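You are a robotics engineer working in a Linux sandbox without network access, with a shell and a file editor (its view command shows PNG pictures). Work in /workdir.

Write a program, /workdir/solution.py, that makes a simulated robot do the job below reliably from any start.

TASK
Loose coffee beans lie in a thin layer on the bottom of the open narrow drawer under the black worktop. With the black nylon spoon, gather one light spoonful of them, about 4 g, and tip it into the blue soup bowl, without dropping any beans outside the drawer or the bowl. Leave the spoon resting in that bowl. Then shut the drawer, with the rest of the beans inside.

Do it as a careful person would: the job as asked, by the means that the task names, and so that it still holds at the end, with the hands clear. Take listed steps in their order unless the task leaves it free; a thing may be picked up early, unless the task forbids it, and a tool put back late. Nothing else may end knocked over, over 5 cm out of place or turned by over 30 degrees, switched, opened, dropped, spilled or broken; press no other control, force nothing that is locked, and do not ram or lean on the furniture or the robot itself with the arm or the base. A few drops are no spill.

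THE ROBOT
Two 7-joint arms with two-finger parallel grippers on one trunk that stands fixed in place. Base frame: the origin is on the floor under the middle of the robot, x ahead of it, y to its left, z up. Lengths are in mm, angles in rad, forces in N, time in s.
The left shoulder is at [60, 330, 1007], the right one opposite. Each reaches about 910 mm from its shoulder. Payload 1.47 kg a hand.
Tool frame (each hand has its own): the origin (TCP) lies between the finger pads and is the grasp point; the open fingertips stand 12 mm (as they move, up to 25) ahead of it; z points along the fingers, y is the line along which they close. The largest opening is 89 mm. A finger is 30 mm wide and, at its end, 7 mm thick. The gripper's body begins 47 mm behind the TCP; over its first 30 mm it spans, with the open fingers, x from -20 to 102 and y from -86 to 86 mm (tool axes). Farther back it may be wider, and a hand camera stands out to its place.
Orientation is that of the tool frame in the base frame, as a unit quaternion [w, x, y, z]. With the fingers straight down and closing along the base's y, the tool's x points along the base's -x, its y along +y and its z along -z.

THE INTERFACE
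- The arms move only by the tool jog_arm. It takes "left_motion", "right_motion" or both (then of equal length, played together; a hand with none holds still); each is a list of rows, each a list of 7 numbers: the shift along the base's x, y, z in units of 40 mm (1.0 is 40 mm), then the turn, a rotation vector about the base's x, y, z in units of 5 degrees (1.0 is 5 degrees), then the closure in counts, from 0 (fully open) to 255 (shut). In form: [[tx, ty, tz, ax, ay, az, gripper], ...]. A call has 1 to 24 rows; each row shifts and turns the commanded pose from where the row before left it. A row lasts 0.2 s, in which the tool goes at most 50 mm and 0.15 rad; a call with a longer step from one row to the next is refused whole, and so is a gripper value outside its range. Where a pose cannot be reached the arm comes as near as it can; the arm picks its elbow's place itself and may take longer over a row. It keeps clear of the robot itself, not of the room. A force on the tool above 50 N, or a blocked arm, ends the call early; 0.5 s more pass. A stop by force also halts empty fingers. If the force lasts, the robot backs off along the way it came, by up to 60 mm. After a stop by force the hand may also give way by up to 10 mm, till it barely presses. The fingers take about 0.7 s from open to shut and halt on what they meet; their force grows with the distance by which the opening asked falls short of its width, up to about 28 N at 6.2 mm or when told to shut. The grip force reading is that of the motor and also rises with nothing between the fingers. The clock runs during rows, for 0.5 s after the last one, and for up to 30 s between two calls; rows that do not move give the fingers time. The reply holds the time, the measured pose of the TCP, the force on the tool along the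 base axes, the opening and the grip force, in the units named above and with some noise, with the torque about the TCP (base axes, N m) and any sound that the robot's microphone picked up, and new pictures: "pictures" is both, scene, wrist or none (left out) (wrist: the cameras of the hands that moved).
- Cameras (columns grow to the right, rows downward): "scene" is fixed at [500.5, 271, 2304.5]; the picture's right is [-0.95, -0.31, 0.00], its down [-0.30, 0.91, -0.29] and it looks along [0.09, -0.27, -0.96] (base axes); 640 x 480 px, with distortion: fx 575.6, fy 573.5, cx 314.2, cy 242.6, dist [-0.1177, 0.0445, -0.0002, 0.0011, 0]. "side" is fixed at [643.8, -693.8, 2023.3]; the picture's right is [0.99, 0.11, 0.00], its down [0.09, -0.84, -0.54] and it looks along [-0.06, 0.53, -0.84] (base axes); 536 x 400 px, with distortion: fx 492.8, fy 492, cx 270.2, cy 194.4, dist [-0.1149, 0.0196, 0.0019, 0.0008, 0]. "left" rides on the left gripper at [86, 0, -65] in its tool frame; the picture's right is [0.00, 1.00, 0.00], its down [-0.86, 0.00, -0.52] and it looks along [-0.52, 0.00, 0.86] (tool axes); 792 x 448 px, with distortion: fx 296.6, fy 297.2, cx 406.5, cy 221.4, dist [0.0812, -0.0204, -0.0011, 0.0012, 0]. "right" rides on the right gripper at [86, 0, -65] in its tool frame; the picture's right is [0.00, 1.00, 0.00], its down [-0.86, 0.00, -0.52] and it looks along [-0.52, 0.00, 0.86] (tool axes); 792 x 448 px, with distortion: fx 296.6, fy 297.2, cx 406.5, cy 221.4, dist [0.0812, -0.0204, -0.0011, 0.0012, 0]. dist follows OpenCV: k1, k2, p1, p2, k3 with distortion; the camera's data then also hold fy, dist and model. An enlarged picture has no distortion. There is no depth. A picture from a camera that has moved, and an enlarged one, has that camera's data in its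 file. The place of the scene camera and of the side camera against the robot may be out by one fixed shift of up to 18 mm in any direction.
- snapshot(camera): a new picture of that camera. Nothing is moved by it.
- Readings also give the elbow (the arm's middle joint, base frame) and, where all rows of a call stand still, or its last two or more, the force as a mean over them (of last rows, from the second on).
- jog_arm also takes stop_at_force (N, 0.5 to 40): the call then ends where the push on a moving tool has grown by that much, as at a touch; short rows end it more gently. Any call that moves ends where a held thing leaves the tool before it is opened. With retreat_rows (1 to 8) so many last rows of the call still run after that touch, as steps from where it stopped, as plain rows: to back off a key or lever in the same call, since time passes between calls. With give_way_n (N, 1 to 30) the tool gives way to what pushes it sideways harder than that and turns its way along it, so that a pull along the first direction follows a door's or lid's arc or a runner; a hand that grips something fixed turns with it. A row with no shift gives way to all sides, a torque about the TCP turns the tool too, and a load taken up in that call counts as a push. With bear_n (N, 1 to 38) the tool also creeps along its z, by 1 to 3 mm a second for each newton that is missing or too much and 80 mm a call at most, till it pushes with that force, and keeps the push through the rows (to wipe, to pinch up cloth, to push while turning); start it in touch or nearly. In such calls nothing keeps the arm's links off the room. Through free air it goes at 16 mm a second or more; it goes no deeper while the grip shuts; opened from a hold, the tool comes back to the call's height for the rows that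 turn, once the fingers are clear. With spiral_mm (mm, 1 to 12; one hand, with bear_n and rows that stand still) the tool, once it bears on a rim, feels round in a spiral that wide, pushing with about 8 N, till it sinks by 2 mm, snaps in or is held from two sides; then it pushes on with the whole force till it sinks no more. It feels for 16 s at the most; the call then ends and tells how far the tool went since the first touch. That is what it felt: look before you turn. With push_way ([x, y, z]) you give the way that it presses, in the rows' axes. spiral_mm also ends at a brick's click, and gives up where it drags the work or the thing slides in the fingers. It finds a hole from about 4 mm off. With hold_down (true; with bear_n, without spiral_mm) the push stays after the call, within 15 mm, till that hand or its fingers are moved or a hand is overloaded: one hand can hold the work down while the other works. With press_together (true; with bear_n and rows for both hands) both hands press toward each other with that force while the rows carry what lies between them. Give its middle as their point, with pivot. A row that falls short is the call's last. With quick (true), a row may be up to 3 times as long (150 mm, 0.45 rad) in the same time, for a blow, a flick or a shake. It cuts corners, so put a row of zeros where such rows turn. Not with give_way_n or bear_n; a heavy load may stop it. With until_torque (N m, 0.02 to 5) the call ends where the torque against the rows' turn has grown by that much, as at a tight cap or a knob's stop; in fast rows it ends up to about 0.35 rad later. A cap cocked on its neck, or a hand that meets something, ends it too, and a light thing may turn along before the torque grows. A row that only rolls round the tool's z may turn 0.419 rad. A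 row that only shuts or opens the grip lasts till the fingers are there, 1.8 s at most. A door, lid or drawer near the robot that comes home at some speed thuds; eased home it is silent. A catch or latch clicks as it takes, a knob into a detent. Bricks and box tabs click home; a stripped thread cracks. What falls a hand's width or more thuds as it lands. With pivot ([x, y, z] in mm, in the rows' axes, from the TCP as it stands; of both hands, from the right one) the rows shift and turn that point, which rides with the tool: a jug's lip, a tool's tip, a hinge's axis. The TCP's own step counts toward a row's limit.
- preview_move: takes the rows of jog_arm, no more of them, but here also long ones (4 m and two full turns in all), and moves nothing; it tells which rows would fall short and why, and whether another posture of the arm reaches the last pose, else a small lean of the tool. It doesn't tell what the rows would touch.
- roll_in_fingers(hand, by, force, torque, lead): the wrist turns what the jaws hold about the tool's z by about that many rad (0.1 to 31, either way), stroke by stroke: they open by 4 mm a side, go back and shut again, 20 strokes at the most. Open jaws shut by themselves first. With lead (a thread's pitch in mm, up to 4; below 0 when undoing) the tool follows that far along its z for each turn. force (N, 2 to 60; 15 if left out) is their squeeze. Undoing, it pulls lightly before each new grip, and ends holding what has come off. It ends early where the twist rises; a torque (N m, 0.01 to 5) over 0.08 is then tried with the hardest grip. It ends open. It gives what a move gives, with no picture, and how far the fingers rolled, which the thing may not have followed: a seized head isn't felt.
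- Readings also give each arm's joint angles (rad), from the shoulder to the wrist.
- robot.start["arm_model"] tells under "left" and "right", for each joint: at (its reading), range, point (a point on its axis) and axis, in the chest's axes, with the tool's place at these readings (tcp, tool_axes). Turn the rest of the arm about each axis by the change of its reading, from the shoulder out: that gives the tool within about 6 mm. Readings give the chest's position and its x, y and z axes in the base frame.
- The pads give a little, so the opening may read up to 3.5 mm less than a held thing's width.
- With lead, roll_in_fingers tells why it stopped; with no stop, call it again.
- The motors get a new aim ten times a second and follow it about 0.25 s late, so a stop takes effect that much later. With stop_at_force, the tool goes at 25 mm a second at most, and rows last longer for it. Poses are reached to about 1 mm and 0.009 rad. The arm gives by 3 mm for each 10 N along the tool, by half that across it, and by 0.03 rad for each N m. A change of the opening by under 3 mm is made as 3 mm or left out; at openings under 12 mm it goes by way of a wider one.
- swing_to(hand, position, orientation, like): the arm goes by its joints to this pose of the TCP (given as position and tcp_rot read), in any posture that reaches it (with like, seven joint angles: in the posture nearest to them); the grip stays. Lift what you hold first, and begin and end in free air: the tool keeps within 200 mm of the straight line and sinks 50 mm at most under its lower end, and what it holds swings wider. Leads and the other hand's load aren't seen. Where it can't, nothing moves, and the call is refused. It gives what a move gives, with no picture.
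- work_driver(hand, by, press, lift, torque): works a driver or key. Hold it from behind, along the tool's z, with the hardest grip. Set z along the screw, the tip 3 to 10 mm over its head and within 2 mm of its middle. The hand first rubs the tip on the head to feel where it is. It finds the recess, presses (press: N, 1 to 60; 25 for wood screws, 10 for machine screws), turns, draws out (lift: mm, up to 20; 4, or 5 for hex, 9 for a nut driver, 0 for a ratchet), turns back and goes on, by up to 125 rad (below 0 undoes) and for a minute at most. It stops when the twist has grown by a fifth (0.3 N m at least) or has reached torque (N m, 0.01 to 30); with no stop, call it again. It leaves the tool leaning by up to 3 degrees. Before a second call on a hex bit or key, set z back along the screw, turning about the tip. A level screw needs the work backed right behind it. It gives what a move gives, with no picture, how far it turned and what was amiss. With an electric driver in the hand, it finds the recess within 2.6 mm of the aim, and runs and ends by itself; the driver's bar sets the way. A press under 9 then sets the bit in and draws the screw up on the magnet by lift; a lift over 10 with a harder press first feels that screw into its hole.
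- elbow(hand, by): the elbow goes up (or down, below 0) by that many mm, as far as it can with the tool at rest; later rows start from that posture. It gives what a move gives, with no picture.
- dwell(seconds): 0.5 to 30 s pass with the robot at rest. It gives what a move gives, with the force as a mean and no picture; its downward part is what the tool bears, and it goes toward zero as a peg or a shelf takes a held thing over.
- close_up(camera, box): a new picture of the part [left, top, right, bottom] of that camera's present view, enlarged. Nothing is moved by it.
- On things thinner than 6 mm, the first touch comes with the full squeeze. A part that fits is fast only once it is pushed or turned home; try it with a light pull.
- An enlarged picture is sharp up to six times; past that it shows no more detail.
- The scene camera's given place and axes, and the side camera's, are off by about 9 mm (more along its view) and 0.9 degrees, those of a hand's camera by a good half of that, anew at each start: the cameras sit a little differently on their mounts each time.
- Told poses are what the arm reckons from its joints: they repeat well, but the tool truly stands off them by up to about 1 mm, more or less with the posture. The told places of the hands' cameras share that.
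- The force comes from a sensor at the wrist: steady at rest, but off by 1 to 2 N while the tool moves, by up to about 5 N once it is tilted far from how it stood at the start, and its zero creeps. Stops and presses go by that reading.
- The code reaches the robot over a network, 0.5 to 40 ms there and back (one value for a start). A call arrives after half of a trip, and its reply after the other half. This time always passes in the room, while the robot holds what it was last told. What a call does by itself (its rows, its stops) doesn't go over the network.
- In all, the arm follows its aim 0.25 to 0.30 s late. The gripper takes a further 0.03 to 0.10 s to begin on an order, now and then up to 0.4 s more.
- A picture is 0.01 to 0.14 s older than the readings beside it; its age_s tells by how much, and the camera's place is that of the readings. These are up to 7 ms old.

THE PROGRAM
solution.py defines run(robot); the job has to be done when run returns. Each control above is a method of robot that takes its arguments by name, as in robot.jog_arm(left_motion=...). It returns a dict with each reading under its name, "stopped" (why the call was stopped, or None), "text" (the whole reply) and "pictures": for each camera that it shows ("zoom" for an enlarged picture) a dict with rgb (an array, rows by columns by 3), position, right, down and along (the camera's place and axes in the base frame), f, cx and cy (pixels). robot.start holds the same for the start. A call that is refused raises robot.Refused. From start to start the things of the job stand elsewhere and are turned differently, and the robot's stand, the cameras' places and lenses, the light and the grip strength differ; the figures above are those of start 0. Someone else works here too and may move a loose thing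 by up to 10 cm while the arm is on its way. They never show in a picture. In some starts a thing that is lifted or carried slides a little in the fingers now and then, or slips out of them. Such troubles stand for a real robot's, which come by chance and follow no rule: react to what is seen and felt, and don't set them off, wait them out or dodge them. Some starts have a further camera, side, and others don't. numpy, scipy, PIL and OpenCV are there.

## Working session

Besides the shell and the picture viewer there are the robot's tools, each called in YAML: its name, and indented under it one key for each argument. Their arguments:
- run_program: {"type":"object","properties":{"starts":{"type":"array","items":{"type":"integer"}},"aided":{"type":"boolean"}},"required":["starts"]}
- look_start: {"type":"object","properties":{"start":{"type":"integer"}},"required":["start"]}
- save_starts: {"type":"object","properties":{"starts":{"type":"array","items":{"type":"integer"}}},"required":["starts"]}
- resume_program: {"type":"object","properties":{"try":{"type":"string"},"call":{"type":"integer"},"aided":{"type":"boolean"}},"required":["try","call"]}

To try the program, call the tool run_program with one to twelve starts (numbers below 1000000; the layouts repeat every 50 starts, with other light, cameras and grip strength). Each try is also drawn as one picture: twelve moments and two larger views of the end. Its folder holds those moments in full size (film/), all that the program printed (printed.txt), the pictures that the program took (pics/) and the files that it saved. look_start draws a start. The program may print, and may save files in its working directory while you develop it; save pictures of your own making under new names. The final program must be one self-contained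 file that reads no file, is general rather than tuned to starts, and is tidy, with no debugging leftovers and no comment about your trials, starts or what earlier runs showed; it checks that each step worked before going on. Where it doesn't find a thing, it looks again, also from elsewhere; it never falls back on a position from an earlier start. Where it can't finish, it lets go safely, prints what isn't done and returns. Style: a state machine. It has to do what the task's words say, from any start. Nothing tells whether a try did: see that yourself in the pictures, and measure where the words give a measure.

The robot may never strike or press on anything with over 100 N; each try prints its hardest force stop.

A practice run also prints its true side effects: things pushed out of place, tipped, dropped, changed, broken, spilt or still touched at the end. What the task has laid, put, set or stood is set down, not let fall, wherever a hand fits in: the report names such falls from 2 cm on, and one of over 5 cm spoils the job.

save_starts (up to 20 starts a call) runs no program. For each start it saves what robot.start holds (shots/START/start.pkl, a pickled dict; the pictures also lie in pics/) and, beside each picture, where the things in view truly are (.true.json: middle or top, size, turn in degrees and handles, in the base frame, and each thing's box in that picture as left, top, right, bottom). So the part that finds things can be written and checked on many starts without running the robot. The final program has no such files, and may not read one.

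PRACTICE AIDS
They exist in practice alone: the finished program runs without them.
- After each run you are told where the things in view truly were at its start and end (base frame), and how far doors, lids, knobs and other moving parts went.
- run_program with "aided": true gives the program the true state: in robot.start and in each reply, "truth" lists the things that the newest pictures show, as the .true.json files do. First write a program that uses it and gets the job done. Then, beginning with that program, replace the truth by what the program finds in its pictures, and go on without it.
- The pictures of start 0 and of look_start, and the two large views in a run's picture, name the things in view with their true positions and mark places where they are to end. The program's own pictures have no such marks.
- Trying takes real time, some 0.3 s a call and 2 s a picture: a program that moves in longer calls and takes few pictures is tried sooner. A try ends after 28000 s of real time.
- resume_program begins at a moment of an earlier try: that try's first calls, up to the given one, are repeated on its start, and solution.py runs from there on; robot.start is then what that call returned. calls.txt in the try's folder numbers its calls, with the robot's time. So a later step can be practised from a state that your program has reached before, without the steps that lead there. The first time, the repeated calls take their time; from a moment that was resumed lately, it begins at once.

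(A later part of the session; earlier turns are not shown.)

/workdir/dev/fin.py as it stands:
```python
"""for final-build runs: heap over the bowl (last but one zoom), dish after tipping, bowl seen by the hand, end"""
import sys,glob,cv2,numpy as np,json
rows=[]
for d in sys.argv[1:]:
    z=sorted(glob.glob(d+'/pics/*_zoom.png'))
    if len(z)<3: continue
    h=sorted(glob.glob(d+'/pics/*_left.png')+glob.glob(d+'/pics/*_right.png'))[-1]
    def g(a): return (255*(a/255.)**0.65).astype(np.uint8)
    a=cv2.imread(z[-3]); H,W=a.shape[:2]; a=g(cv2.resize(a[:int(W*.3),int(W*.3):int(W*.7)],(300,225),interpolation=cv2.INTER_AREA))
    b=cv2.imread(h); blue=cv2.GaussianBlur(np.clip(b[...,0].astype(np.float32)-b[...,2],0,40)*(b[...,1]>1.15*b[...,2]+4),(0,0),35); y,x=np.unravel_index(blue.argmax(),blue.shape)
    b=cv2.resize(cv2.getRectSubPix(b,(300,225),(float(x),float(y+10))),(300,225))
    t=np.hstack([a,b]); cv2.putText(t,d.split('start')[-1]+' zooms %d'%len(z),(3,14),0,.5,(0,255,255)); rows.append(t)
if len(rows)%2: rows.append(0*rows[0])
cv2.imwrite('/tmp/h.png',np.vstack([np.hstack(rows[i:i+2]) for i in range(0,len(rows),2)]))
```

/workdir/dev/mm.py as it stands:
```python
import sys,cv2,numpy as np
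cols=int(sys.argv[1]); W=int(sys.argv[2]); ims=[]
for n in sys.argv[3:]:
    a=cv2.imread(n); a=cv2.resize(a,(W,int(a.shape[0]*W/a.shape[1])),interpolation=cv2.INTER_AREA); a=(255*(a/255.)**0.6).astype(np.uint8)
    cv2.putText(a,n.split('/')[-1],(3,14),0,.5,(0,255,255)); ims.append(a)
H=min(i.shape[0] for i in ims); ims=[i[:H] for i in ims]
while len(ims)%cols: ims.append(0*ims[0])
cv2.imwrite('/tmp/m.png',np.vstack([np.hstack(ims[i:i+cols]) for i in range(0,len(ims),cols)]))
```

run_program:
  starts: [11,15,25,325,6,9]
  aided: true

```text
start 11: the program ran to its end; ended at 210 s after 109 calls; force stops 0; side effects: pan spoon is still touched; picture: runs/124_start11/film.png
truly, at the start (base frame, mm): nylon spoon middle [688.0, 131.0, 919.0], turned -173.0 degrees; narrow cabinet drawer middle [419.0, -128.0, 767.0], slid to 420.0 (shut 0.0, open 430.0); soup bowl middle [715.0, -181.0, 943.0], turned -163.0 degrees; dishwasher start button middle [589.0, 87.0, 805.0], slid to -0.0 (shut 0.0, open 2.0); dishwasher cycle button middle [587.0, 151.0, 812.0], slid to -0.0 (shut 0.0, open 2.0); dishwasher dry button middle [588.0, 121.0, 805.0], slid to -0.0 (shut 0.0, open 2.0)
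truly, at the end (base frame, mm): nylon spoon middle [497.0, -123.0, 961.0], turned -89.0 degrees; narrow cabinet drawer middle [418.0, -128.0, 767.0], slid to 420.9 (shut 0.0, open 430.0); soup bowl middle [715.0, -181.0, 943.0], turned -163.0 degrees; dishwasher start button middle [589.0, 87.0, 805.0], slid to -0.0 (shut 0.0, open 2.0); dishwasher cycle button middle [587.0, 151.0, 812.0], slid to -0.0 (shut 0.0, open 2.0); front left burner knob middle [583.0, -464.0, 842.0], turned to 0.0 degrees (shut 0.0, open 200.0)
truly, parts that move: narrow cabinet drawer slides from 0 (shut) to 430 (open) mm: 420 at the start, 420 to 420.9 on the way, 420.9 at the end; dishwasher start button slides from 0 (shut) to 2 (open) mm: -0 at the start, -0 to -0 on the way, -0 at the end; dishwasher cycle button slides from 0 (shut) to 2 (open) mm: -0 at the start, -0 to -0 on the way, -0 at the end; dishwasher dry button slides from 0 (shut) to 2 (open) mm: -0 at the start, -0 to -0 on the way, -0 at the end; front left burner knob turns from 0 (shut) to 200 (open) degrees: 0 at the start, 0 to 0 on the way, 0 at the end; foil box lid turns from 0 (shut) to 130 (open) degrees: 58 at the start, 58 to 58 on the way, 58 at the end; sign slider slides from 0 (shut) to 88 (open) mm: -0 at the start, -0 to -0 on the way, -0 at the end; back left burner knob turns from 0 (shut) to 200 (open) degrees: 0 at the start, 0 to 0 on the way, 0 at the end
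heap 2.5
heap 1.9
heap 1.7
Not done: tip the beans into the bowl, leave the spoon in the bowl, shut the drawer.

start 15: the program ran to its end; ended at 190 s after 104 calls; force stops 0; side effects: pan spoon is still touched; picture: runs/124_start15/film.png
truly, at the start (base frame, mm): nylon spoon middle [905.0, 200.0, 919.0], turned -110.0 degrees; narrow cabinet drawer middle [408.0, -252.0, 767.0], slid to 420.0 (shut 0.0, open 430.0); soup bowl middle [729.0, -150.0, 943.0], turned -64.0 degrees
truly, at the end (base frame, mm): nylon spoon middle [488.0, -244.0, 960.0], turned -85.0 degrees; narrow cabinet drawer middle [408.0, -252.0, 767.0], slid to 420.1 (shut 0.0, open 430.0); soup bowl middle [729.0, -150.0, 943.0], turned -64.0 degrees; dishwasher start button middle [563.0, -26.0, 805.0], slid to -0.0 (shut 0.0, open 2.0); front left burner knob middle [594.0, -576.0, 842.0], turned to 0.0 degrees (shut 0.0, open 200.0)
truly, parts that move: narrow cabinet drawer slides from 0 (shut) to 430 (open) mm: 420 at the start, 420 to 420.1 on the way, 420.1 at the end; dishwasher cycle button slides from 0 (shut) to 2 (open) mm: -0 at the start, -0 to -0 on the way, -0 at the end; dishwasher dry button slides from 0 (shut) to 2 (open) mm: -0 at the start, -0 to -0 on the way, -0 at the end; dishwasher start button slides from 0 (shut) to 2 (open) mm: -0 at the start, -0 to -0 on the way, -0 at the end; front left burner knob turns from 0 (shut) to 200 (open) degrees: 0 at the start, 0 to 0 on the way, 0 at the end; foil box lid turns from 0 (shut) to 130 (open) degrees: 58 at the start, 58 to 58 on the way, 58 at the end; back left burner knob turns from 0 (shut) to 200 (open) degrees: 0 at the start, 0 to 0 on the way, 0 at the end
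heap 2.3
no roll 90
heap 1.4
no roll 90
heap 2.4
no roll 90
Not done: tip the beans into the bowl, leave the spoon in the bowl, shut the drawer.

start 25: the program ran to its end; ended at 242 s after 126 calls; force stops 0; side effects: pan spoon is still touched; picture: runs/124_start25/film.png
truly, at the start (base frame, mm): nylon spoon middle [794.0, 244.0, 919.0], turned -58.0 degrees; narrow cabinet drawer middle [419.0, -234.0, 767.0], slid to 420.0 (shut 0.0, open 430.0); soup bowl middle [777.0, -130.0, 943.0], turned 78.0 degrees
truly, at the end (base frame, mm): nylon spoon middle [497.0, -238.0, 958.0], turned -93.0 degrees; narrow cabinet drawer middle [419.0, -234.0, 767.0], slid to 420.5 (shut 0.0, open 430.0); soup bowl middle [777.0, -130.0, 943.0], turned 78.0 degrees; dishwasher start button middle [609.0, -37.0, 805.0], slid to -0.0 (shut 0.0, open 2.0); dishwasher dry button middle [611.0, -3.0, 805.0], slid to -0.0 (shut 0.0, open 2.0); dishwasher cycle button middle [614.0, 27.0, 812.0], slid to -0.0 (shut 0.0, open 2.0); front left burner knob middle [549.0, -584.0, 842.0], turned to 0.0 degrees (shut 0.0, open 200.0)
truly, parts that move: narrow cabinet drawer slides from 0 (shut) to 430 (open) mm: 420 at the start, 420 to 420.5 on the way, 420.5 at the end; dishwasher start button slides from 0 (shut) to 2 (open) mm: -0 at the start, -0 to -0 on the way, -0 at the end; dishwasher dry button slides from 0 (shut) to 2 (open) mm: -0 at the start, -0 to -0 on the way, -0 at the end; dishwasher cycle button slides from 0 (shut) to 2 (open) mm: -0 at the start, -0 to -0 on the way, -0 at the end; front left burner knob turns from 0 (shut) to 200 (open) degrees: 0 at the start, 0 to 0 on the way, 0 at the end; sign slider slides from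 0 (shut) to 88 (open) mm: -0 at the start, -0 to -0 on the way, -0 at the end; back left burner knob turns from 0 (shut) to 200 (open) degrees: 0 at the start, 0 to 0 on the way, 0 at the end
heap 2.4
Trouble in judge_heap: the arm fell short
heap 0.1
Trouble in judge_heap: the arm fell short
heap 0.0
no roll 90
heap 0.9
no roll 90
heap 2.7
no roll 90
Not done: tip the beans into the bowl, leave the spoon in the bowl, shut the drawer.

start 325: the program ran to its end; ended at 196 s after 105 calls; force stops 0; side effects: pan spoon is still touched; picture: runs/124_start325/film.png
truly, at the start (base frame, mm): nylon spoon middle [794.0, 244.0, 919.0], turned -58.0 degrees; narrow cabinet drawer middle [419.0, -234.0, 767.0], slid to 420.0 (shut 0.0, open 430.0); soup bowl middle [777.0, -130.0, 943.0], turned 78.0 degrees
truly, at the end (base frame, mm): nylon spoon middle [495.0, -239.0, 960.0], turned -93.0 degrees; narrow cabinet drawer middle [416.0, -234.0, 767.0], slid to 422.8 (shut 0.0, open 430.0); soup bowl middle [777.0, -130.0, 943.0], turned 78.0 degrees; dishwasher start button middle [609.0, -37.0, 805.0], slid to -0.0 (shut 0.0, open 2.0); dishwasher dry button middle [611.0, -3.0, 805.0], slid to -0.0 (shut 0.0, open 2.0); dishwasher cycle button middle [614.0, 27.0, 812.0], slid to -0.0 (shut 0.0, open 2.0); front left burner knob middle [549.0, -584.0, 842.0], turned to 0.0 degrees (shut 0.0, open 200.0)
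truly, parts that move: narrow cabinet drawer slides from 0 (shut) to 430 (open) mm: 420 at the start, 420 to 422.8 on the way, 422.8 at the end; dishwasher cycle button slides from 0 (shut) to 2 (open) mm: -0 at the start, -0 to -0 on the way, -0 at the end; dishwasher dry button slides from 0 (shut) to 2 (open) mm: -0 at the start, -0 to -0 on the way, -0 at the end; dishwasher start button slides from 0 (shut) to 2 (open) mm: -0 at the start, -0 to -0 on the way, -0 at the end; front left burner knob turns from 0 (shut) to 200 (open) degrees: 0 at the start, 0 to 0 on the way, 0 at the end; sign slider slides from 0 (shut) to 88 (open) mm: -0 at the start, -0 to -0 on the way, -0 at the end; back left burner knob turns from 0 (shut) to 200 (open) degrees: 0 at the start, 0 to 0 on the way, 0 at the end
heap 2.2
no roll 90
heap 1.0
no roll 90
heap 0.9
no roll 90
Not done: tip the beans into the bowl, leave the spoon in the bowl, shut the drawer.

start 6: the program ran to its end; ended at 213 s after 108 calls; force stops 0; side effects: pan spoon is still touched; picture: runs/124_start6/film.png
truly, at the start (base frame, mm): nylon spoon middle [781.0, 243.0, 919.0], turned -42.0 degrees; narrow cabinet drawer middle [427.0, -95.0, 767.0], slid to 420.0 (shut 0.0, open 430.0); soup bowl middle [757.0, -125.0, 943.0], turned 139.0 degrees
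truly, at the end (base frame, mm): nylon spoon middle [506.0, -88.0, 961.0], turned -85.0 degrees; narrow cabinet drawer middle [425.0, -95.0, 767.0], slid to 422.2 (shut 0.0, open 430.0); soup bowl middle [757.0, -125.0, 943.0], turned 139.0 degrees; dishwasher start button middle [584.0, 129.0, 805.0], slid to -0.0 (shut 0.0, open 2.0); front left burner knob middle [610.0, -421.0, 842.0], turned to 0.0 degrees (shut 0.0, open 200.0)
truly, parts that move: narrow cabinet drawer slides from 0 (shut) to 430 (open) mm: 420 at the start, 420 to 422.2 on the way, 422.2 at the end; dishwasher cycle button slides from 0 (shut) to 2 (open) mm: -0 at the start, -0 to -0 on the way, -0 at the end; dishwasher dry button slides from 0 (shut) to 2 (open) mm: -0 at the start, -0 to -0 on the way, -0 at the end; dishwasher start button slides from 0 (shut) to 2 (open) mm: -0 at the start, -0 to -0 on the way, -0 at the end; front left burner knob turns from 0 (shut) to 200 (open) degrees: 0 at the start, 0 to 0 on the way, 0 at the end; foil box lid turns from 0 (shut) to 130 (open) degrees: 58 at the start, 58 to 58 on the way, 58 at the end; sign slider slides from 0 (shut) to 88 (open) mm: -0 at the start, -0 to -0 on the way, -0 at the end; back left burner knob turns from 0 (shut) to 200 (open) degrees: 0 at the start, 0 to 0 on the way, 0 at the end
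heap 2.1
heap 1.5
heap 2.2
Not done: tip the beans into the bowl, leave the spoon in the bowl, shut the drawer.

start 9: the program ran to its end; ended at 195 s after 106 calls; force stops 0; side effects: pan spoon is still touched; picture: runs/124_start9/film.png
truly, at the start (base frame, mm): nylon spoon middle [722.0, 113.0, 919.0], turned -56.0 degrees; narrow cabinet drawer middle [402.0, -204.0, 767.0], slid to 420.0 (shut 0.0, open 430.0); soup bowl middle [700.0, -124.0, 943.0], turned -88.0 degrees
truly, at the end (base frame, mm): nylon spoon middle [481.0, -213.0, 961.0], turned -96.0 degrees; narrow cabinet drawer middle [402.0, -204.0, 767.0], slid to 420.6 (shut 0.0, open 430.0); soup bowl middle [700.0, -124.0, 943.0], turned -88.0 degrees; dishwasher start button middle [598.0, -12.0, 805.0], slid to -0.0 (shut 0.0, open 2.0); dishwasher dry button middle [601.0, 22.0, 805.0], slid to -0.0 (shut 0.0, open 2.0); dishwasher cycle button middle [604.0, 51.0, 812.0], slid to -0.0 (shut 0.0, open 2.0); front left burner knob middle [522.0, -557.0, 842.0], turned to 0.0 degrees (shut 0.0, open 200.0)
truly, parts that move: narrow cabinet drawer slides from 0 (shut) to 430 (open) mm: 420 at the start, 420 to 420.6 on the way, 420.6 at the end; dishwasher start button slides from 0 (shut) to 2 (open) mm: -0 at the start, -0 to -0 on the way, -0 at the end; dishwasher dry button slides from 0 (shut) to 2 (open) mm: -0 at the start, -0 to -0 on the way, -0 at the end; dishwasher cycle button slides from 0 (shut) to 2 (open) mm: -0 at the start, -0 to -0 on the way, -0 at the end; front left burner knob turns from 0 (shut) to 200 (open) degrees: 0 at the start, 0 to 0 on the way, 0 at the end; foil box lid turns from 0 (shut) to 130 (open) degrees: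 58 at the start, 58 to 58 on the way, 58 at the end; sign slider slides from 0 (shut) to 88 (open) mm: -0 at the start, -0 to -0 on the way, -0 at the end; back left burner knob turns from 0 (shut) to 200 (open) degrees: 0 at the start, 0 to 0 on the way, 0 at the end
heap 1.8
no roll 90
heap 0.7
no roll 90
heap 1.7
no roll 90
Not done: tip the beans into the bowl, leave the spoon in the bowl, shut the drawer.
```

```bash
cd /workdir && cp dev/final_v9.py solution.py; n=$(ls -d runs/* | tail -1 | cut -c1-8); python3 dev/mm.py 6 250 $n*/x*.png
```

```text
(no output)
```

View /tmp/m.png

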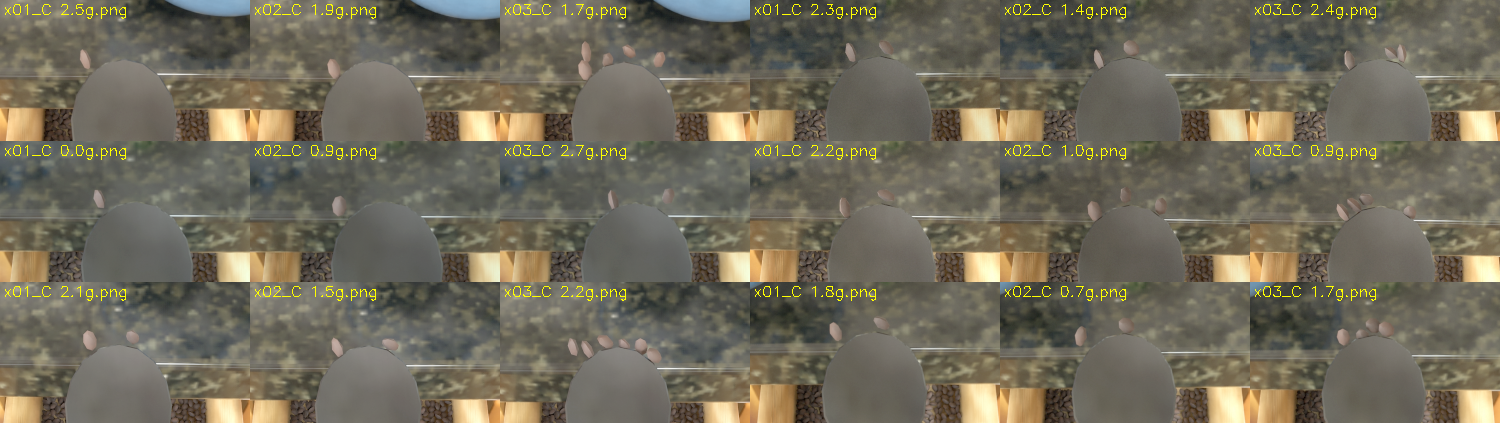

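```bash
cd /workdir && cmp solution.py dev/final_v9.py && echo same && wc -l solution.py && ls runs | tail -5 && cat dev/chk.sh && cat dev/stray.py && cat dev/mkunder.py && cat dev/look_under.py
```

```text
same
1555 solution.py
124_start15
124_start25
124_start325
124_start6
124_start9
date; tail runs/$1*/printed.txt | grep -v '^$' | grep -B1 -v '==>' ; python3 dev/stray.py runs/$1*; python3 dev/fin.py runs/$1*; python3 -c "
import cv2,numpy as np; a=cv2.imread('/tmp/a.png')[:180]; h=cv2.imread('/tmp/h.png'); a=cv2.resize(a,(1200,171)); cv2.imwrite('/tmp/h.png',np.vstack([a,h]))"
"""bean-coloured blobs on the worktop in the hand pictures after the tipping"""
import sys; sys.path.insert(0,'dev')
from spot import *
from truth import truth,kframe
t=[]; n=0
for d in sys.argv[1:]:
    z=sorted(glob.glob(d+'/pics/*_zoom.png'))
    h=sorted(glob.glob(d+'/pics/*_left.png')+glob.glob(d+'/pics/*_right.png'))
    z=[f for f in z if json.load(open(f[:-3]+'json'))['position'][2]<1600]
    if len(z)<5 or h[-1]<z[-1]: continue
    n+=1
    T=truth(int(d.split('start')[-1])%50); H,ax,ay=kframe(T); B=np.array(T['soup bowl']['centre'])
    for f in [f for f in h if f>z[-1]]:
        j=json.load(open(f[:-3]+'json')); p,R,K,D=cam(j)
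        im=cv2.imread(f); a=np.log(cv2.GaussianBlur(im.astype(np.float32),(0,0),1.3)+8)
        uv=np.stack(np.meshgrid(np.arange(im.shape[1]),np.arange(im.shape[0])),-1).astype(np.float32)
        x=cv2.undistortPoints(uv.reshape(-1,1,2),K,D).reshape(*im.shape[:2],2); r=np.dstack([x,np.ones(im.shape[:2])])@R
        P=p+r*((918-p[2])/np.minimum(r[...,2:],-.01)); Q=p+r*((971-p[2])/np.minimum(r[...,2:],-.01))
        kx,ky=(P-H)@ax-420,(P-H)@ay
        ok=(kx>8)&(kx<330+150*(ky>330))&(ky>-130)&(ky<800)&(np.linalg.norm((Q-B)[...,:2],axis=2)>80)
        red=a[...,2]-a[...,1]; yel=a[...,1]-a[...,0]
        s=red-0.5*np.clip(yel-0.1,0,1)
        ring=np.zeros((31,31),np.uint8); cv2.circle(ring,(15,15),12,1,5)
        sc=(s-cv2.dilate(s,ring))*ok
        for k in range(2):
            y,x=np.unravel_index(sc.argmax(),sc.shape); m=sc.max()
            c=cv2.resize(cv2.getRectSubPix(im,(60,60),(float(x),float(y))),(180,180),interpolation=cv2.INTER_CUBIC); c=(255*(c/255.)**.6).astype(np.uint8)
            o=(B-[60,330 if 'left' in f else -330,0])*[1,1,0]; o/=np.linalg.norm(o); e=P[y,x]-B
            cv2.putText(c,d.split('/')[-1].replace('start','')+' %.2f'%m,(2,12),0,.42,(0,255,255))
            cv2.putText(c,'out %d left %d'%(e@o,e@[-o[1],o[0],0]),(2,174),0,.42,(0,255,255)); cv2.putText(c,'k %d %d'%(kx[y,x],ky[y,x]),(2,160),0,.42,(0,255,255)); t.append((m,c))
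            cv2.circle(sc,(int(x),int(y)),10,0,-1)
print(n,'runs')
t=[c for _,c in sorted(t,key=lambda e:-e[0])][:21]
while len(t)%7: t.append(0*t[0])
cv2.imwrite('/tmp/a.png',np.vstack([np.hstack(t[i:i+7]) for i in range(0,len(t),7)]))
import sys,os; sys.path.insert(0,'dev')
from truth import *
L=[]
for s in sys.argv[1:]:
    T=truth(int(s)%50); H,ax,ay=kframe(T); L.append(([*(H+420*ax).tolist(),float(np.degrees(np.arctan2(ax[1],ax[0])))],list(T['soup bowl']['centre'][:2])))
os.system(f'python3 dev/mkexp.py dev/n5.py {sys.argv[1]}')
open('solution.py','a').write(open('dev/look_under.py').read()+f'\nLAYOUTS={L}\n')


def look_under(job, tag=''):
    """Development only: oblique close-ups round the bowl, and close-ups from the fixed cameras."""
    robot, hand, B = job.robot, job.hand, job.room.bowl * [1, 1, 0] + WORKTOP_Z * Z
    def zoom(name, view, P, half, label):
        u, w = view.pixels(P); h = half * view.focal[0] / np.linalg.norm(view.camera.p - P)
        H, W = view.rgb.shape[:2]; u = np.clip(u, h, W - h - 1); w = np.clip(w, h * .75, H - h * .75 - 1)
        p = robot.close_up(camera=name, box=[int(u - h), int(w - h * .75), int(u + h), int(w + h * .75)])["pictures"]["zoom"]
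        cv2.imwrite(f"u{tag}_{label}.png", np.asarray(p["rgb"])[..., ::-1])
    out = job.planner.outward(B); target = B + 30 * out + 10 * Z
    for label, angles in (('l', (95, 105, 115, 125, 135)), ('r', (-95, -105, -115, -125, -135))):
        tools = []
        for angle, rise, twist in itertools.product(angles, (170, 200, 240), (0, 40, -40, 80, -80)):
            camera = target + 220 * (turn(Z, angle) @ out) + rise * Z; along = unit(target - camera)
            right = turn(along, twist) @ unit(np.cross(along, Z))
            axes = np.column_stack([right, np.cross(along, right), along]) @ CAMERA_AXES
            tools.append(Pose(camera - axes @ CAMERA_PLACE, axes))
        for tool in itertools.compress(tools, job.planner.usable(tools, FULL_OPENING, 35.0)):
            try: job.travel(tool)
            except (robot.Refused, Trouble): continue
            hand.wait(); zoom(hand.side, hand.look(), target, 170, label); break
        job.look_at(B - 40 * out + 56 * Z, 280.0)
    job.swing(hand.arm.poses(hand.parking[None])[0], hand.parking); hand.wait()
    for name in ('scene', 'side'):
        try: view = View(robot.snapshot(camera=name)["pictures"][name])
        except robot.Refused: continue
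        zoom(name, view, B, 300, name)
```

run_program:
  starts: [414102,353451,256470,199666,286430,956847,766633,731064,637590,471504,625327,890979]

```text
start 414102: the program ran to its end; ended at 247 s after 123 calls; force stops 0; side effects: none; picture: runs/125_start414102/film.png
truly, at the start (base frame, mm): nylon spoon middle [850.0, 223.0, 919.0], turned 86.0 degrees; narrow cabinet drawer middle [446.0, -170.0, 767.0], slid to 420.0 (shut 0.0, open 430.0); soup bowl middle [792.0, -134.0, 943.0], turned -87.0 degrees
truly, at the end (base frame, mm): nylon spoon middle [749.0, -108.0, 965.0], turned -122.0 degrees; narrow cabinet drawer middle [864.0, -130.0, 767.0], slid to -0.0 (shut 0.0, open 430.0); soup bowl middle [792.0, -134.0, 943.0], turned -87.0 degrees; dishwasher start button middle [600.0, 56.0, 805.0], slid to -0.0 (shut 0.0, open 2.0); dishwasher dry button middle [596.0, 90.0, 805.0], slid to -0.0 (shut 0.0, open 2.0); dishwasher cycle button middle [594.0, 120.0, 812.0], slid to -0.0 (shut 0.0, open 2.0); front left burner knob middle [634.0, -493.0, 842.0], turned to 0.0 degrees (shut 0.0, open 200.0); sign slider middle [574.0, 258.0, 599.0], slid to -0.0 (shut 0.0, open 88.0)
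truly, parts that move: narrow cabinet drawer slides from 0 (shut) to 430 (open) mm: 420 at the start, -0 to 420 on the way, -0 at the end; dishwasher cycle button slides from 0 (shut) to 2 (open) mm: -0 at the start, -0 to -0 on the way, -0 at the end; dishwasher dry button slides from 0 (shut) to 2 (open) mm: -0 at the start, -0 to -0 on the way, -0 at the end; dishwasher start button slides from 0 (shut) to 2 (open) mm: -0 at the start, -0 to -0 on the way, -0 at the end; front left burner knob turns from 0 (shut) to 200 (open) degrees: 0 at the start, 0 to 0 on the way, 0 at the end; foil box lid turns from 0 (shut) to 130 (open) degrees: 58 at the start, 58 to 58 on the way, 58 at the end; sign slider slides from 0 (shut) to 88 (open) mm: -0 at the start, -0 to -0 on the way, -0 at the end; back left burner knob turns from 0 (shut) to 200 (open) degrees: 0 at the start, 0 to 0 on the way, 0 at the end

start 353451: the program ran to its end; ended at 202 s after 101 calls; force stops 0; side effects: none; picture: runs/125_start353451/film.png
truly, at the start (base frame, mm): nylon spoon middle [749.0, 426.0, 919.0], turned 84.0 degrees; narrow cabinet drawer middle [433.0, -132.0, 767.0], slid to 420.0 (shut 0.0, open 430.0); soup bowl middle [724.0, 115.0, 943.0], turned 33.0 degrees
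truly, at the end (base frame, mm): nylon spoon middle [681.0, 132.0, 963.0], turned -111.0 degrees; narrow cabinet drawer middle [852.0, -106.0, 767.0], slid to -0.0 (shut 0.0, open 430.0); soup bowl middle [724.0, 115.0, 943.0], turned 33.0 degrees; dishwasher start button middle [594.0, 89.0, 805.0], slid to -0.0 (shut 0.0, open 2.0); dishwasher cycle button middle [590.0, 153.0, 812.0], slid to -0.0 (shut 0.0, open 2.0); front left burner knob middle [609.0, -461.0, 842.0], turned to 0.0 degrees (shut 0.0, open 200.0); sign slider middle [576.0, 292.0, 599.0], slid to -0.0 (shut 0.0, open 88.0)
truly, parts that move: narrow cabinet drawer slides from 0 (shut) to 430 (open) mm: 420 at the start, -0 to 420 on the way, -0 at the end; dishwasher cycle button slides from 0 (shut) to 2 (open) mm: -0 at the start, -0 to -0 on the way, -0 at the end; dishwasher dry button slides from 0 (shut) to 2 (open) mm: -0 at the start, -0 to -0 on the way, -0 at the end; dishwasher start button slides from 0 (shut) to 2 (open) mm: -0 at the start, -0 to -0 on the way, -0 at the end; front left burner knob turns from 0 (shut) to 200 (open) degrees: 0 at the start, 0 to 0 on the way, 0 at the end; foil box lid turns from 0 (shut) to 130 (open) degrees: 58 at the start, 58 to 58 on the way, 58 at the end; sign slider slides from 0 (shut) to 88 (open) mm: -0 at the start, -0 to -0 on the way, -0 at the end; back left burner knob turns from 0 (shut) to 200 (open) degrees: 0 at the start, 0 to 0 on the way, 0 at the end

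start 256470: the program ran to its end; ended at 221 s after 114 calls; force stops 0; side effects: none; picture: runs/125_start256470/film.png
truly, at the start (base frame, mm): nylon spoon middle [748.0, 387.0, 919.0], turned -101.0 degrees; narrow cabinet drawer middle [684.0, -199.0, 767.0], slid to 420.0 (shut 0.0, open 430.0); soup bowl middle [767.0, 113.0, 943.0], turned 104.0 degrees
truly, at the end (base frame, mm): nylon spoon middle [726.0, 91.0, 963.0], turned -50.0 degrees; narrow cabinet drawer middle [971.0, 108.0, 767.0], slid to -0.0 (shut 0.0, open 430.0); soup bowl middle [767.0, 113.0, 943.0], turned 104.0 degrees; dishwasher start button middle [649.0, 72.0, 805.0], slid to -0.0 (shut 0.0, open 2.0); dishwasher dry button middle [625.0, 95.0, 805.0], slid to -0.0 (shut 0.0, open 2.0); front left burner knob middle [1038.0, -318.0, 842.0], turned to 0.0 degrees (shut 0.0, open 200.0); sign slider middle [497.0, 207.0, 599.0], slid to -0.0 (shut 0.0, open 88.0)
truly, parts that move: narrow cabinet drawer slides from 0 (shut) to 430 (open) mm: 420 at the start, -0 to 420 on the way, -0 at the end; dishwasher start button slides from 0 (shut) to 2 (open) mm: -0 at the start, -0 to -0 on the way, -0 at the end; dishwasher dry button slides from 0 (shut) to 2 (open) mm: -0 at the start, -0 to -0 on the way, -0 at the end; dishwasher cycle button slides from 0 (shut) to 2 (open) mm: -0 at the start, -0 to -0 on the way, -0 at the end; front left burner knob turns from 0 (shut) to 200 (open) degrees: 0 at the start, 0 to 0 on the way, 0 at the end; foil box lid turns from 0 (shut) to 130 (open) degrees: 58 at the start, 58 to 58 on the way, 58 at the end; sign slider slides from 0 (shut) to 88 (open) mm: -0 at the start, -0 to -0 on the way, -0 at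 the end; back left burner knob turns from 0 (shut) to 200 (open) degrees: 0 at the start, 0 to 0 on the way, 0 at the end

start 199666: the program ran to its end; ended at 200 s after 100 calls; force stops 0; side effects: none; picture: runs/125_start199666/film.png
truly, at the start (base frame, mm): nylon spoon middle [823.0, 370.0, 919.0], turned 49.0 degrees; narrow cabinet drawer middle [416.0, -151.0, 767.0], slid to 420.0 (shut 0.0, open 430.0); soup bowl middle [777.0, -10.0, 943.0], turned -172.0 degrees
truly, at the end (base frame, mm): nylon spoon middle [733.0, 10.0, 964.0], turned -118.0 degrees; narrow cabinet drawer middle [833.0, -102.0, 767.0], slid to -0.0 (shut 0.0, open 430.0); soup bowl middle [777.0, -10.0, 943.0], turned -172.0 degrees; front left burner knob middle [609.0, -470.0, 842.0], turned to 0.0 degrees (shut 0.0, open 200.0); sign slider middle [535.0, 280.0, 599.0], slid to -0.0 (shut 0.0, open 88.0)
truly, parts that move: narrow cabinet drawer slides from 0 (shut) to 430 (open) mm: 420 at the start, -0 to 420 on the way, -0 at the end; dishwasher cycle button slides from 0 (shut) to 2 (open) mm: -0 at the start, -0 to -0 on the way, -0 at the end; dishwasher dry button slides from 0 (shut) to 2 (open) mm: -0 at the start, -0 to -0 on the way, -0 at the end; dishwasher start button slides from 0 (shut) to 2 (open) mm: -0 at the start, -0 to -0 on the way, -0 at the end; front left burner knob turns from 0 (shut) to 200 (open) degrees: 0 at the start, 0 to 0 on the way, 0 at the end; foil box lid turns from 0 (shut) to 130 (open) degrees: 58 at the start, 58 to 58 on the way, 58 at the end; sign slider slides from 0 (shut) to 88 (open) mm: -0 at the start, -0 to -0 on the way, -0 at the end; back left burner knob turns from 0 (shut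) to 200 (open) degrees: 0 at the start, 0 to 0 on the way, 0 at the end

start 286430: the program ran to its end; ended at 200 s after 98 calls; force stops 0; side effects: none; picture: runs/125_start286430/film.png
truly, at the start (base frame, mm): nylon spoon middle [882.0, 231.0, 919.0], turned -5.0 degrees; narrow cabinet drawer middle [458.0, -111.0, 767.0], slid to 420.0 (shut 0.0, open 430.0); soup bowl middle [752.0, -67.0, 943.0], turned -22.0 degrees
truly, at the end (base frame, mm): nylon spoon middle [711.0, -44.0, 963.0], turned -119.0 degrees; narrow cabinet drawer middle [877.0, -87.0, 767.0], slid to -0.0 (shut 0.0, open 430.0); soup bowl middle [752.0, -67.0, 943.0], turned -22.0 degrees; dishwasher start button middle [620.0, 109.0, 805.0], slid to -0.0 (shut 0.0, open 2.0); dishwasher dry button middle [618.0, 143.0, 805.0], slid to -0.0 (shut 0.0, open 2.0); dishwasher cycle button middle [617.0, 173.0, 812.0], slid to -0.0 (shut 0.0, open 2.0); front left burner knob middle [633.0, -441.0, 842.0], turned to 0.0 degrees (shut 0.0, open 200.0); sign slider middle [603.0, 312.0, 599.0], slid to -0.0 (shut 0.0, open 88.0)
truly, parts that move: narrow cabinet drawer slides from 0 (shut) to 430 (open) mm: 420 at the start, -0 to 420 on the way, -0 at the end; dishwasher cycle button slides from 0 (shut) to 2 (open) mm: -0 at the start, -0 to -0 on the way, -0 at the end; dishwasher dry button slides from 0 (shut) to 2 (open) mm: -0 at the start, -0 to -0 on the way, -0 at the end; dishwasher start button slides from 0 (shut) to 2 (open) mm: -0 at the start, -0 to -0 on the way, -0 at the end; foil box lid turns from 0 (shut) to 130 (open) degrees: 58 at the start, 58 to 58 on the way, 58 at the end; sign slider slides from 0 (shut) to 88 (open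) mm: -0 at the start, -0 to -0 on the way, -0 at the end; front left burner knob turns from 0 (shut) to 200 (open) degrees: 0 at the start, 0 to 0 on the way, 0 at the end; back left burner knob turns from 0 (shut) to 200 (open) degrees: 0 at the start, 0 to 0 on the way, 0 at the end

start 956847: the program ran to its end; ended at 157 s after 79 calls; force stops 0; side effects: none; picture: runs/125_start956847/film.png
truly, at the start (base frame, mm): nylon spoon middle [743.0, 239.0, 919.0], turned -154.0 degrees; narrow cabinet drawer middle [432.0, -143.0, 767.0], slid to 420.0 (shut 0.0, open 430.0); soup bowl middle [736.0, -212.0, 943.0], turned 120.0 degrees
truly, at the end (base frame, mm): nylon spoon middle [701.0, -184.0, 963.0], turned -129.0 degrees; narrow cabinet drawer middle [851.0, -166.0, 767.0], slid to -0.0 (shut 0.0, open 430.0); soup bowl middle [736.0, -212.0, 943.0], turned 120.0 degrees; dishwasher start button middle [618.0, 57.0, 805.0], slid to -0.0 (shut 0.0, open 2.0); dishwasher cycle button middle [621.0, 121.0, 812.0], slid to -0.0 (shut 0.0, open 2.0); front left burner knob middle [569.0, -491.0, 842.0], turned to 0.0 degrees (shut 0.0, open 200.0); sign slider middle [623.0, 261.0, 599.0], slid to -0.0 (shut 0.0, open 88.0)
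truly, parts that move: narrow cabinet drawer slides from 0 (shut) to 430 (open) mm: 420 at the start, -0 to 420 on the way, -0 at the end; dishwasher cycle button slides from 0 (shut) to 2 (open) mm: -0 at the start, -0 to -0 on the way, -0 at the end; dishwasher dry button slides from 0 (shut) to 2 (open) mm: -0 at the start, -0 to -0 on the way, -0 at the end; dishwasher start button slides from 0 (shut) to 2 (open) mm: -0 at the start, -0 to -0 on the way, -0 at the end; front left burner knob turns from 0 (shut) to 200 (open) degrees: 0 at the start, 0 to 0 on the way, 0 at the end; foil box lid turns from 0 (shut) to 130 (open) degrees: 58 at the start, 58 to 58 on the way, 58 at the end; sign slider slides from 0 (shut) to 88 (open) mm: -0 at the start, -0 to -0 on the way, -0 at the end; back left burner knob turns from 0 (shut) to 200 (open) degrees: 0 at the start, 0 to 0 on the way, 0 at the end

start 766633: the program ran to its end; ended at 185 s after 90 calls; force stops 0; side effects: none; picture: runs/125_start766633/film.png
truly, at the start (base frame, mm): nylon spoon middle [748.0, 316.0, 919.0], turned -30.0 degrees; narrow cabinet drawer middle [429.0, -169.0, 767.0], slid to 420.0 (shut 0.0, open 430.0); soup bowl middle [732.0, -138.0, 943.0], turned 52.0 degrees
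truly, at the end (base frame, mm): nylon spoon middle [694.0, -109.0, 964.0], turned -123.0 degrees; narrow cabinet drawer middle [848.0, -209.0, 767.0], slid to -0.0 (shut 0.0, open 430.0); soup bowl middle [732.0, -138.0, 943.0], turned 52.0 degrees; front left burner knob middle [552.0, -522.0, 842.0], turned to 0.0 degrees (shut 0.0, open 200.0); sign slider middle [637.0, 227.0, 599.0], slid to -0.0 (shut 0.0, open 88.0)
truly, parts that move: narrow cabinet drawer slides from 0 (shut) to 430 (open) mm: 420 at the start, -0 to 420 on the way, -0 at the end; dishwasher cycle button slides from 0 (shut) to 2 (open) mm: -0 at the start, -0 to -0 on the way, -0 at the end; dishwasher dry button slides from 0 (shut) to 2 (open) mm: -0 at the start, -0 to -0 on the way, -0 at the end; dishwasher start button slides from 0 (shut) to 2 (open) mm: -0 at the start, -0 to -0 on the way, -0 at the end; front left burner knob turns from 0 (shut) to 200 (open) degrees: 0 at the start, 0 to 0 on the way, 0 at the end; sign slider slides from 0 (shut) to 88 (open) mm: -0 at the start, -0 to -0 on the way, -0 at the end; back left burner knob turns from 0 (shut) to 200 (open) degrees: 0 at the start, 0 to 0 on the way, 0 at the end; narrow cabinet door turns from 0 (shut) to 100 (open) degrees: 0 at the start, 0 to 0 on the way, 0 at the end

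start 731064: the program ran to its end; ended at 196 s after 94 calls; force stops 0; side effects: none; picture: runs/125_start731064/film.png
truly, at the start (base frame, mm): nylon spoon middle [821.0, 264.0, 919.0], turned 179.0 degrees; narrow cabinet drawer middle [391.0, -155.0, 767.0], slid to 420.0 (shut 0.0, open 430.0); soup bowl middle [792.0, -58.0, 943.0], turned -54.0 degrees
truly, at the end (base frame, mm): nylon spoon middle [742.0, -34.0, 966.0], turned -116.0 degrees; narrow cabinet drawer middle [810.0, -184.0, 767.0], slid to -0.0 (shut 0.0, open 430.0); soup bowl middle [792.0, -58.0, 943.0], turned -54.0 degrees; dishwasher start button middle [580.0, 43.0, 805.0], slid to -0.0 (shut 0.0, open 2.0); dishwasher cycle button middle [585.0, 107.0, 812.0], slid to -0.0 (shut 0.0, open 2.0); front left burner knob middle [522.0, -504.0, 842.0], turned to 0.0 degrees (shut 0.0, open 200.0); sign slider middle [588.0, 247.0, 599.0], slid to -0.0 (shut 0.0, open 88.0)
truly, parts that move: narrow cabinet drawer slides from 0 (shut) to 430 (open) mm: 420 at the start, -0 to 420 on the way, -0 at the end; front left burner knob turns from 0 (shut) to 200 (open) degrees: 0 at the start, 0 to 0 on the way, 0 at the end; dishwasher cycle button slides from 0 (shut) to 2 (open) mm: -0 at the start, -0 to -0 on the way, -0 at the end; dishwasher dry button slides from 0 (shut) to 2 (open) mm: -0 at the start, -0 to -0 on the way, -0 at the end; dishwasher start button slides from 0 (shut) to 2 (open) mm: -0 at the start, -0 to -0 on the way, -0 at the end; foil box lid turns from 0 (shut) to 130 (open) degrees: 58 at the start, 58 to 58 on the way, 58 at the end; sign slider slides from 0 (shut) to 88 (open) mm: -0 at the start, -0 to -0 on the way, -0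 at the end; back left burner knob turns from 0 (shut) to 200 (open) degrees: 0 at the start, 0 to 0 on the way, 0 at the end

start 637590: the program ran to its end; ended at 231 s after 120 calls; force stops 0; side effects: none; picture: runs/125_start637590/film.png
truly, at the start (base frame, mm): nylon spoon middle [342.0, 747.0, 919.0], turned 147.0 degrees; narrow cabinet drawer middle [424.0, 113.0, 767.0], slid to 420.0 (shut 0.0, open 430.0); soup bowl middle [568.0, 428.0, 943.0], turned -8.0 degrees
truly, at the end (base frame, mm): nylon spoon middle [520.0, 419.0, 964.0], turned -79.0 degrees; narrow cabinet drawer middle [755.0, 372.0, 767.0], slid to -0.0 (shut 0.0, open 430.0); soup bowl middle [568.0, 428.0, 943.0], turned -8.0 degrees; dishwasher start button middle [432.0, 387.0, 805.0], slid to -0.0 (shut 0.0, open 2.0); dishwasher cycle button middle [392.0, 437.0, 812.0], slid to -0.0 (shut 0.0, open 2.0); front left burner knob middle [755.0, -59.0, 842.0], turned to 0.0 degrees (shut 0.0, open 200.0); sign slider middle [302.0, 544.0, 599.0], slid to -0.0 (shut 0.0, open 88.0)
truly, parts that move: narrow cabinet drawer slides from 0 (shut) to 430 (open) mm: 420 at the start, -0 to 420 on the way, -0 at the end; dishwasher cycle button slides from 0 (shut) to 2 (open) mm: -0 at the start, -0 to -0 on the way, -0 at the end; dishwasher dry button slides from 0 (shut) to 2 (open) mm: -0 at the start, -0 to -0 on the way, -0 at the end; dishwasher start button slides from 0 (shut) to 2 (open) mm: -0 at the start, -0 to -0 on the way, -0 at the end; front left burner knob turns from 0 (shut) to 200 (open) degrees: 0 at the start, 0 to 0 on the way, 0 at the end; foil box lid turns from 0 (shut) to 130 (open) degrees: 58 at the start, 58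 to 58 on the way, 58 at the end; sign slider slides from 0 (shut) to 88 (open) mm: -0 at the start, -0 to -0 on the way, -0 at the end; back left burner knob turns from 0 (shut) to 200 (open) degrees: 0 at the start, 0 to 0 on the way, 0 at the end

start 471504: the program ran to its end; ended at 255 s after 120 calls; force stops 0; side effects: none; picture: runs/125_start471504/film.png
truly, at the start (base frame, mm): nylon spoon middle [890.0, 166.0, 919.0], turned 113.0 degrees; narrow cabinet drawer middle [503.0, -200.0, 767.0], slid to 420.0 (shut 0.0, open 430.0); soup bowl middle [801.0, -47.0, 943.0], turned -1.0 degrees
truly, at the end (base frame, mm): nylon spoon middle [760.0, -24.0, 964.0], turned -123.0 degrees; narrow cabinet drawer middle [920.0, -248.0, 767.0], slid to -0.0 (shut 0.0, open 430.0); soup bowl middle [801.0, -47.0, 943.0], turned -1.0 degrees; dishwasher start button middle [700.0, -11.0, 805.0], slid to -0.0 (shut 0.0, open 2.0); dishwasher dry button middle [704.0, 23.0, 805.0], slid to -0.0 (shut 0.0, open 2.0); dishwasher cycle button middle [708.0, 53.0, 812.0], slid to -0.0 (shut 0.0, open 2.0); front left burner knob middle [617.0, -555.0, 842.0], turned to 0.0 degrees (shut 0.0, open 200.0); sign slider middle [718.0, 192.0, 599.0], slid to -0.0 (shut 0.0, open 88.0)
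truly, parts that move: narrow cabinet drawer slides from 0 (shut) to 430 (open) mm: 420 at the start, -0 to 420 on the way, -0 at the end; dishwasher cycle button slides from 0 (shut) to 2 (open) mm: -0 at the start, -0 to -0 on the way, -0 at the end; dishwasher dry button slides from 0 (shut) to 2 (open) mm: -0 at the start, -0 to -0 on the way, -0 at the end; dishwasher start button slides from 0 (shut) to 2 (open) mm: -0 at the start, -0 to -0 on the way, -0 at the end; front left burner knob turns from 0 (shut) to 200 (open) degrees: 0 at the start, 0 to 0 on the way, 0 at the end; sign slider slides from 0 (shut) to 88 (open) mm: -0 at the start, -0 to -0 on the way, -0 at the end; foil box lid turns from 0 (shut) to 130 (open) degrees: 58 at the start, 58 to 58 on the way, 58 at the end; back left burner knob turns from 0 (shut) to 200 (open) degrees: 0 at the start, 0 to 0 on the way, 0 at the end

start 625327: the program ran to its end; ended at 190 s after 92 calls; force stops 0; side effects: none; picture: runs/125_start625327/film.png
truly, at the start (base frame, mm): nylon spoon middle [866.0, 70.0, 919.0], turned -6.0 degrees; narrow cabinet drawer middle [402.0, -172.0, 767.0], slid to 420.0 (shut 0.0, open 430.0); soup bowl middle [725.0, -116.0, 943.0], turned -20.0 degrees
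truly, at the end (base frame, mm): nylon spoon middle [684.0, -88.0, 964.0], turned -125.0 degrees; narrow cabinet drawer middle [821.0, -201.0, 767.0], slid to -0.0 (shut 0.0, open 430.0); soup bowl middle [725.0, -116.0, 943.0], turned -20.0 degrees; dishwasher start button middle [590.0, 26.0, 805.0], slid to -0.0 (shut 0.0, open 2.0); dishwasher cycle button middle [594.0, 90.0, 812.0], slid to -0.0 (shut 0.0, open 2.0); front left burner knob middle [534.0, -522.0, 842.0], turned to 0.0 degrees (shut 0.0, open 200.0); sign slider middle [598.0, 230.0, 599.0], slid to -0.0 (shut 0.0, open 88.0)
truly, parts that move: narrow cabinet drawer slides from 0 (shut) to 430 (open) mm: 420 at the start, -0 to 420 on the way, -0 at the end; dishwasher cycle button slides from 0 (shut) to 2 (open) mm: -0 at the start, -0 to -0 on the way, -0 at the end; dishwasher dry button slides from 0 (shut) to 2 (open) mm: -0 at the start, -0 to -0 on the way, -0 at the end; dishwasher start button slides from 0 (shut) to 2 (open) mm: -0 at the start, -0 to -0 on the way, -0 at the end; front left burner knob turns from 0 (shut) to 200 (open) degrees: 0 at the start, 0 to 0 on the way, 0 at the end; foil box lid turns from 0 (shut) to 130 (open) degrees: 58 at the start, 58 to 58 on the way, 58 at the end; sign slider slides from 0 (shut) to 88 (open) mm: -0 at the start, -0 to -0 on the way, -0 at the end; back left burner knob turns from 0 (shut) to 200 (open) degrees: 0 at the start, 0 to 0 on the way, 0 at the end

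start 890979: the program ran to its end; ended at 220 s after 112 calls; force stops 0; side effects: none; picture: runs/125_start890979/film.png
truly, at the start (base frame, mm): nylon spoon middle [697.0, 510.0, 919.0], turned -150.0 degrees; narrow cabinet drawer middle [426.0, 111.0, 767.0], slid to 420.0 (shut 0.0, open 430.0); soup bowl middle [668.0, 335.0, 943.0], turned -48.0 degrees; dishwasher cycle button middle [390.0, 434.0, 812.0], slid to -0.0 (shut 0.0, open 2.0); dishwasher dry button middle [409.0, 411.0, 805.0], slid to -0.0 (shut 0.0, open 2.0); dishwasher start button middle [430.0, 384.0, 805.0], slid to -0.0 (shut 0.0, open 2.0)
truly, at the end (base frame, mm): nylon spoon middle [612.0, 334.0, 966.0], turned -93.0 degrees; narrow cabinet drawer middle [753.0, 375.0, 767.0], slid to -0.0 (shut 0.0, open 430.0); soup bowl middle [668.0, 335.0, 943.0], turned -48.0 degrees; dishwasher start button middle [430.0, 384.0, 805.0], slid to -0.0 (shut 0.0, open 2.0); dishwasher cycle button middle [390.0, 434.0, 812.0], slid to -0.0 (shut 0.0, open 2.0); front left burner knob middle [760.0, -56.0, 842.0], turned to 0.0 degrees (shut 0.0, open 200.0); sign slider middle [298.0, 539.0, 599.0], slid to -0.0 (shut 0.0, open 88.0)
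truly, parts that move: narrow cabinet drawer slides from 0 (shut) to 430 (open) mm: 420 at the start, -0 to 420 on the way, -0 at the end; dishwasher cycle button slides from 0 (shut) to 2 (open) mm: -0 at the start, -0 to -0 on the way, -0 at the end; dishwasher dry button slides from 0 (shut) to 2 (open) mm: -0 at the start, -0 to -0 on the way, -0 at the end; dishwasher start button slides from 0 (shut) to 2 (open) mm: -0 at the start, -0 to -0 on the way, -0 at the end; front left burner knob turns from 0 (shut) to 200 (open) degrees: 0 at the start, 0 to 0 on the way, 0 at the end; foil box lid turns from 0 (shut) to 130 (open) degrees: 58 at the start, 58 to 58 on the way, 58 at the end; sign slider slides from 0 (shut) to 88 (open) mm: -0 at the start, -0 to -0 on the way, -0 at the end; back left burner knob turns from 0 (shut) to 200 (open) degrees: 0 at the start, 0 to 0 on the way, 0 at the end
```

```bash
cd /workdir && sh dev/chk.sh 125; cat runs/125_start890979/printed.txt
```

```text
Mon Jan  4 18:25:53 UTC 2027
12 runs
```

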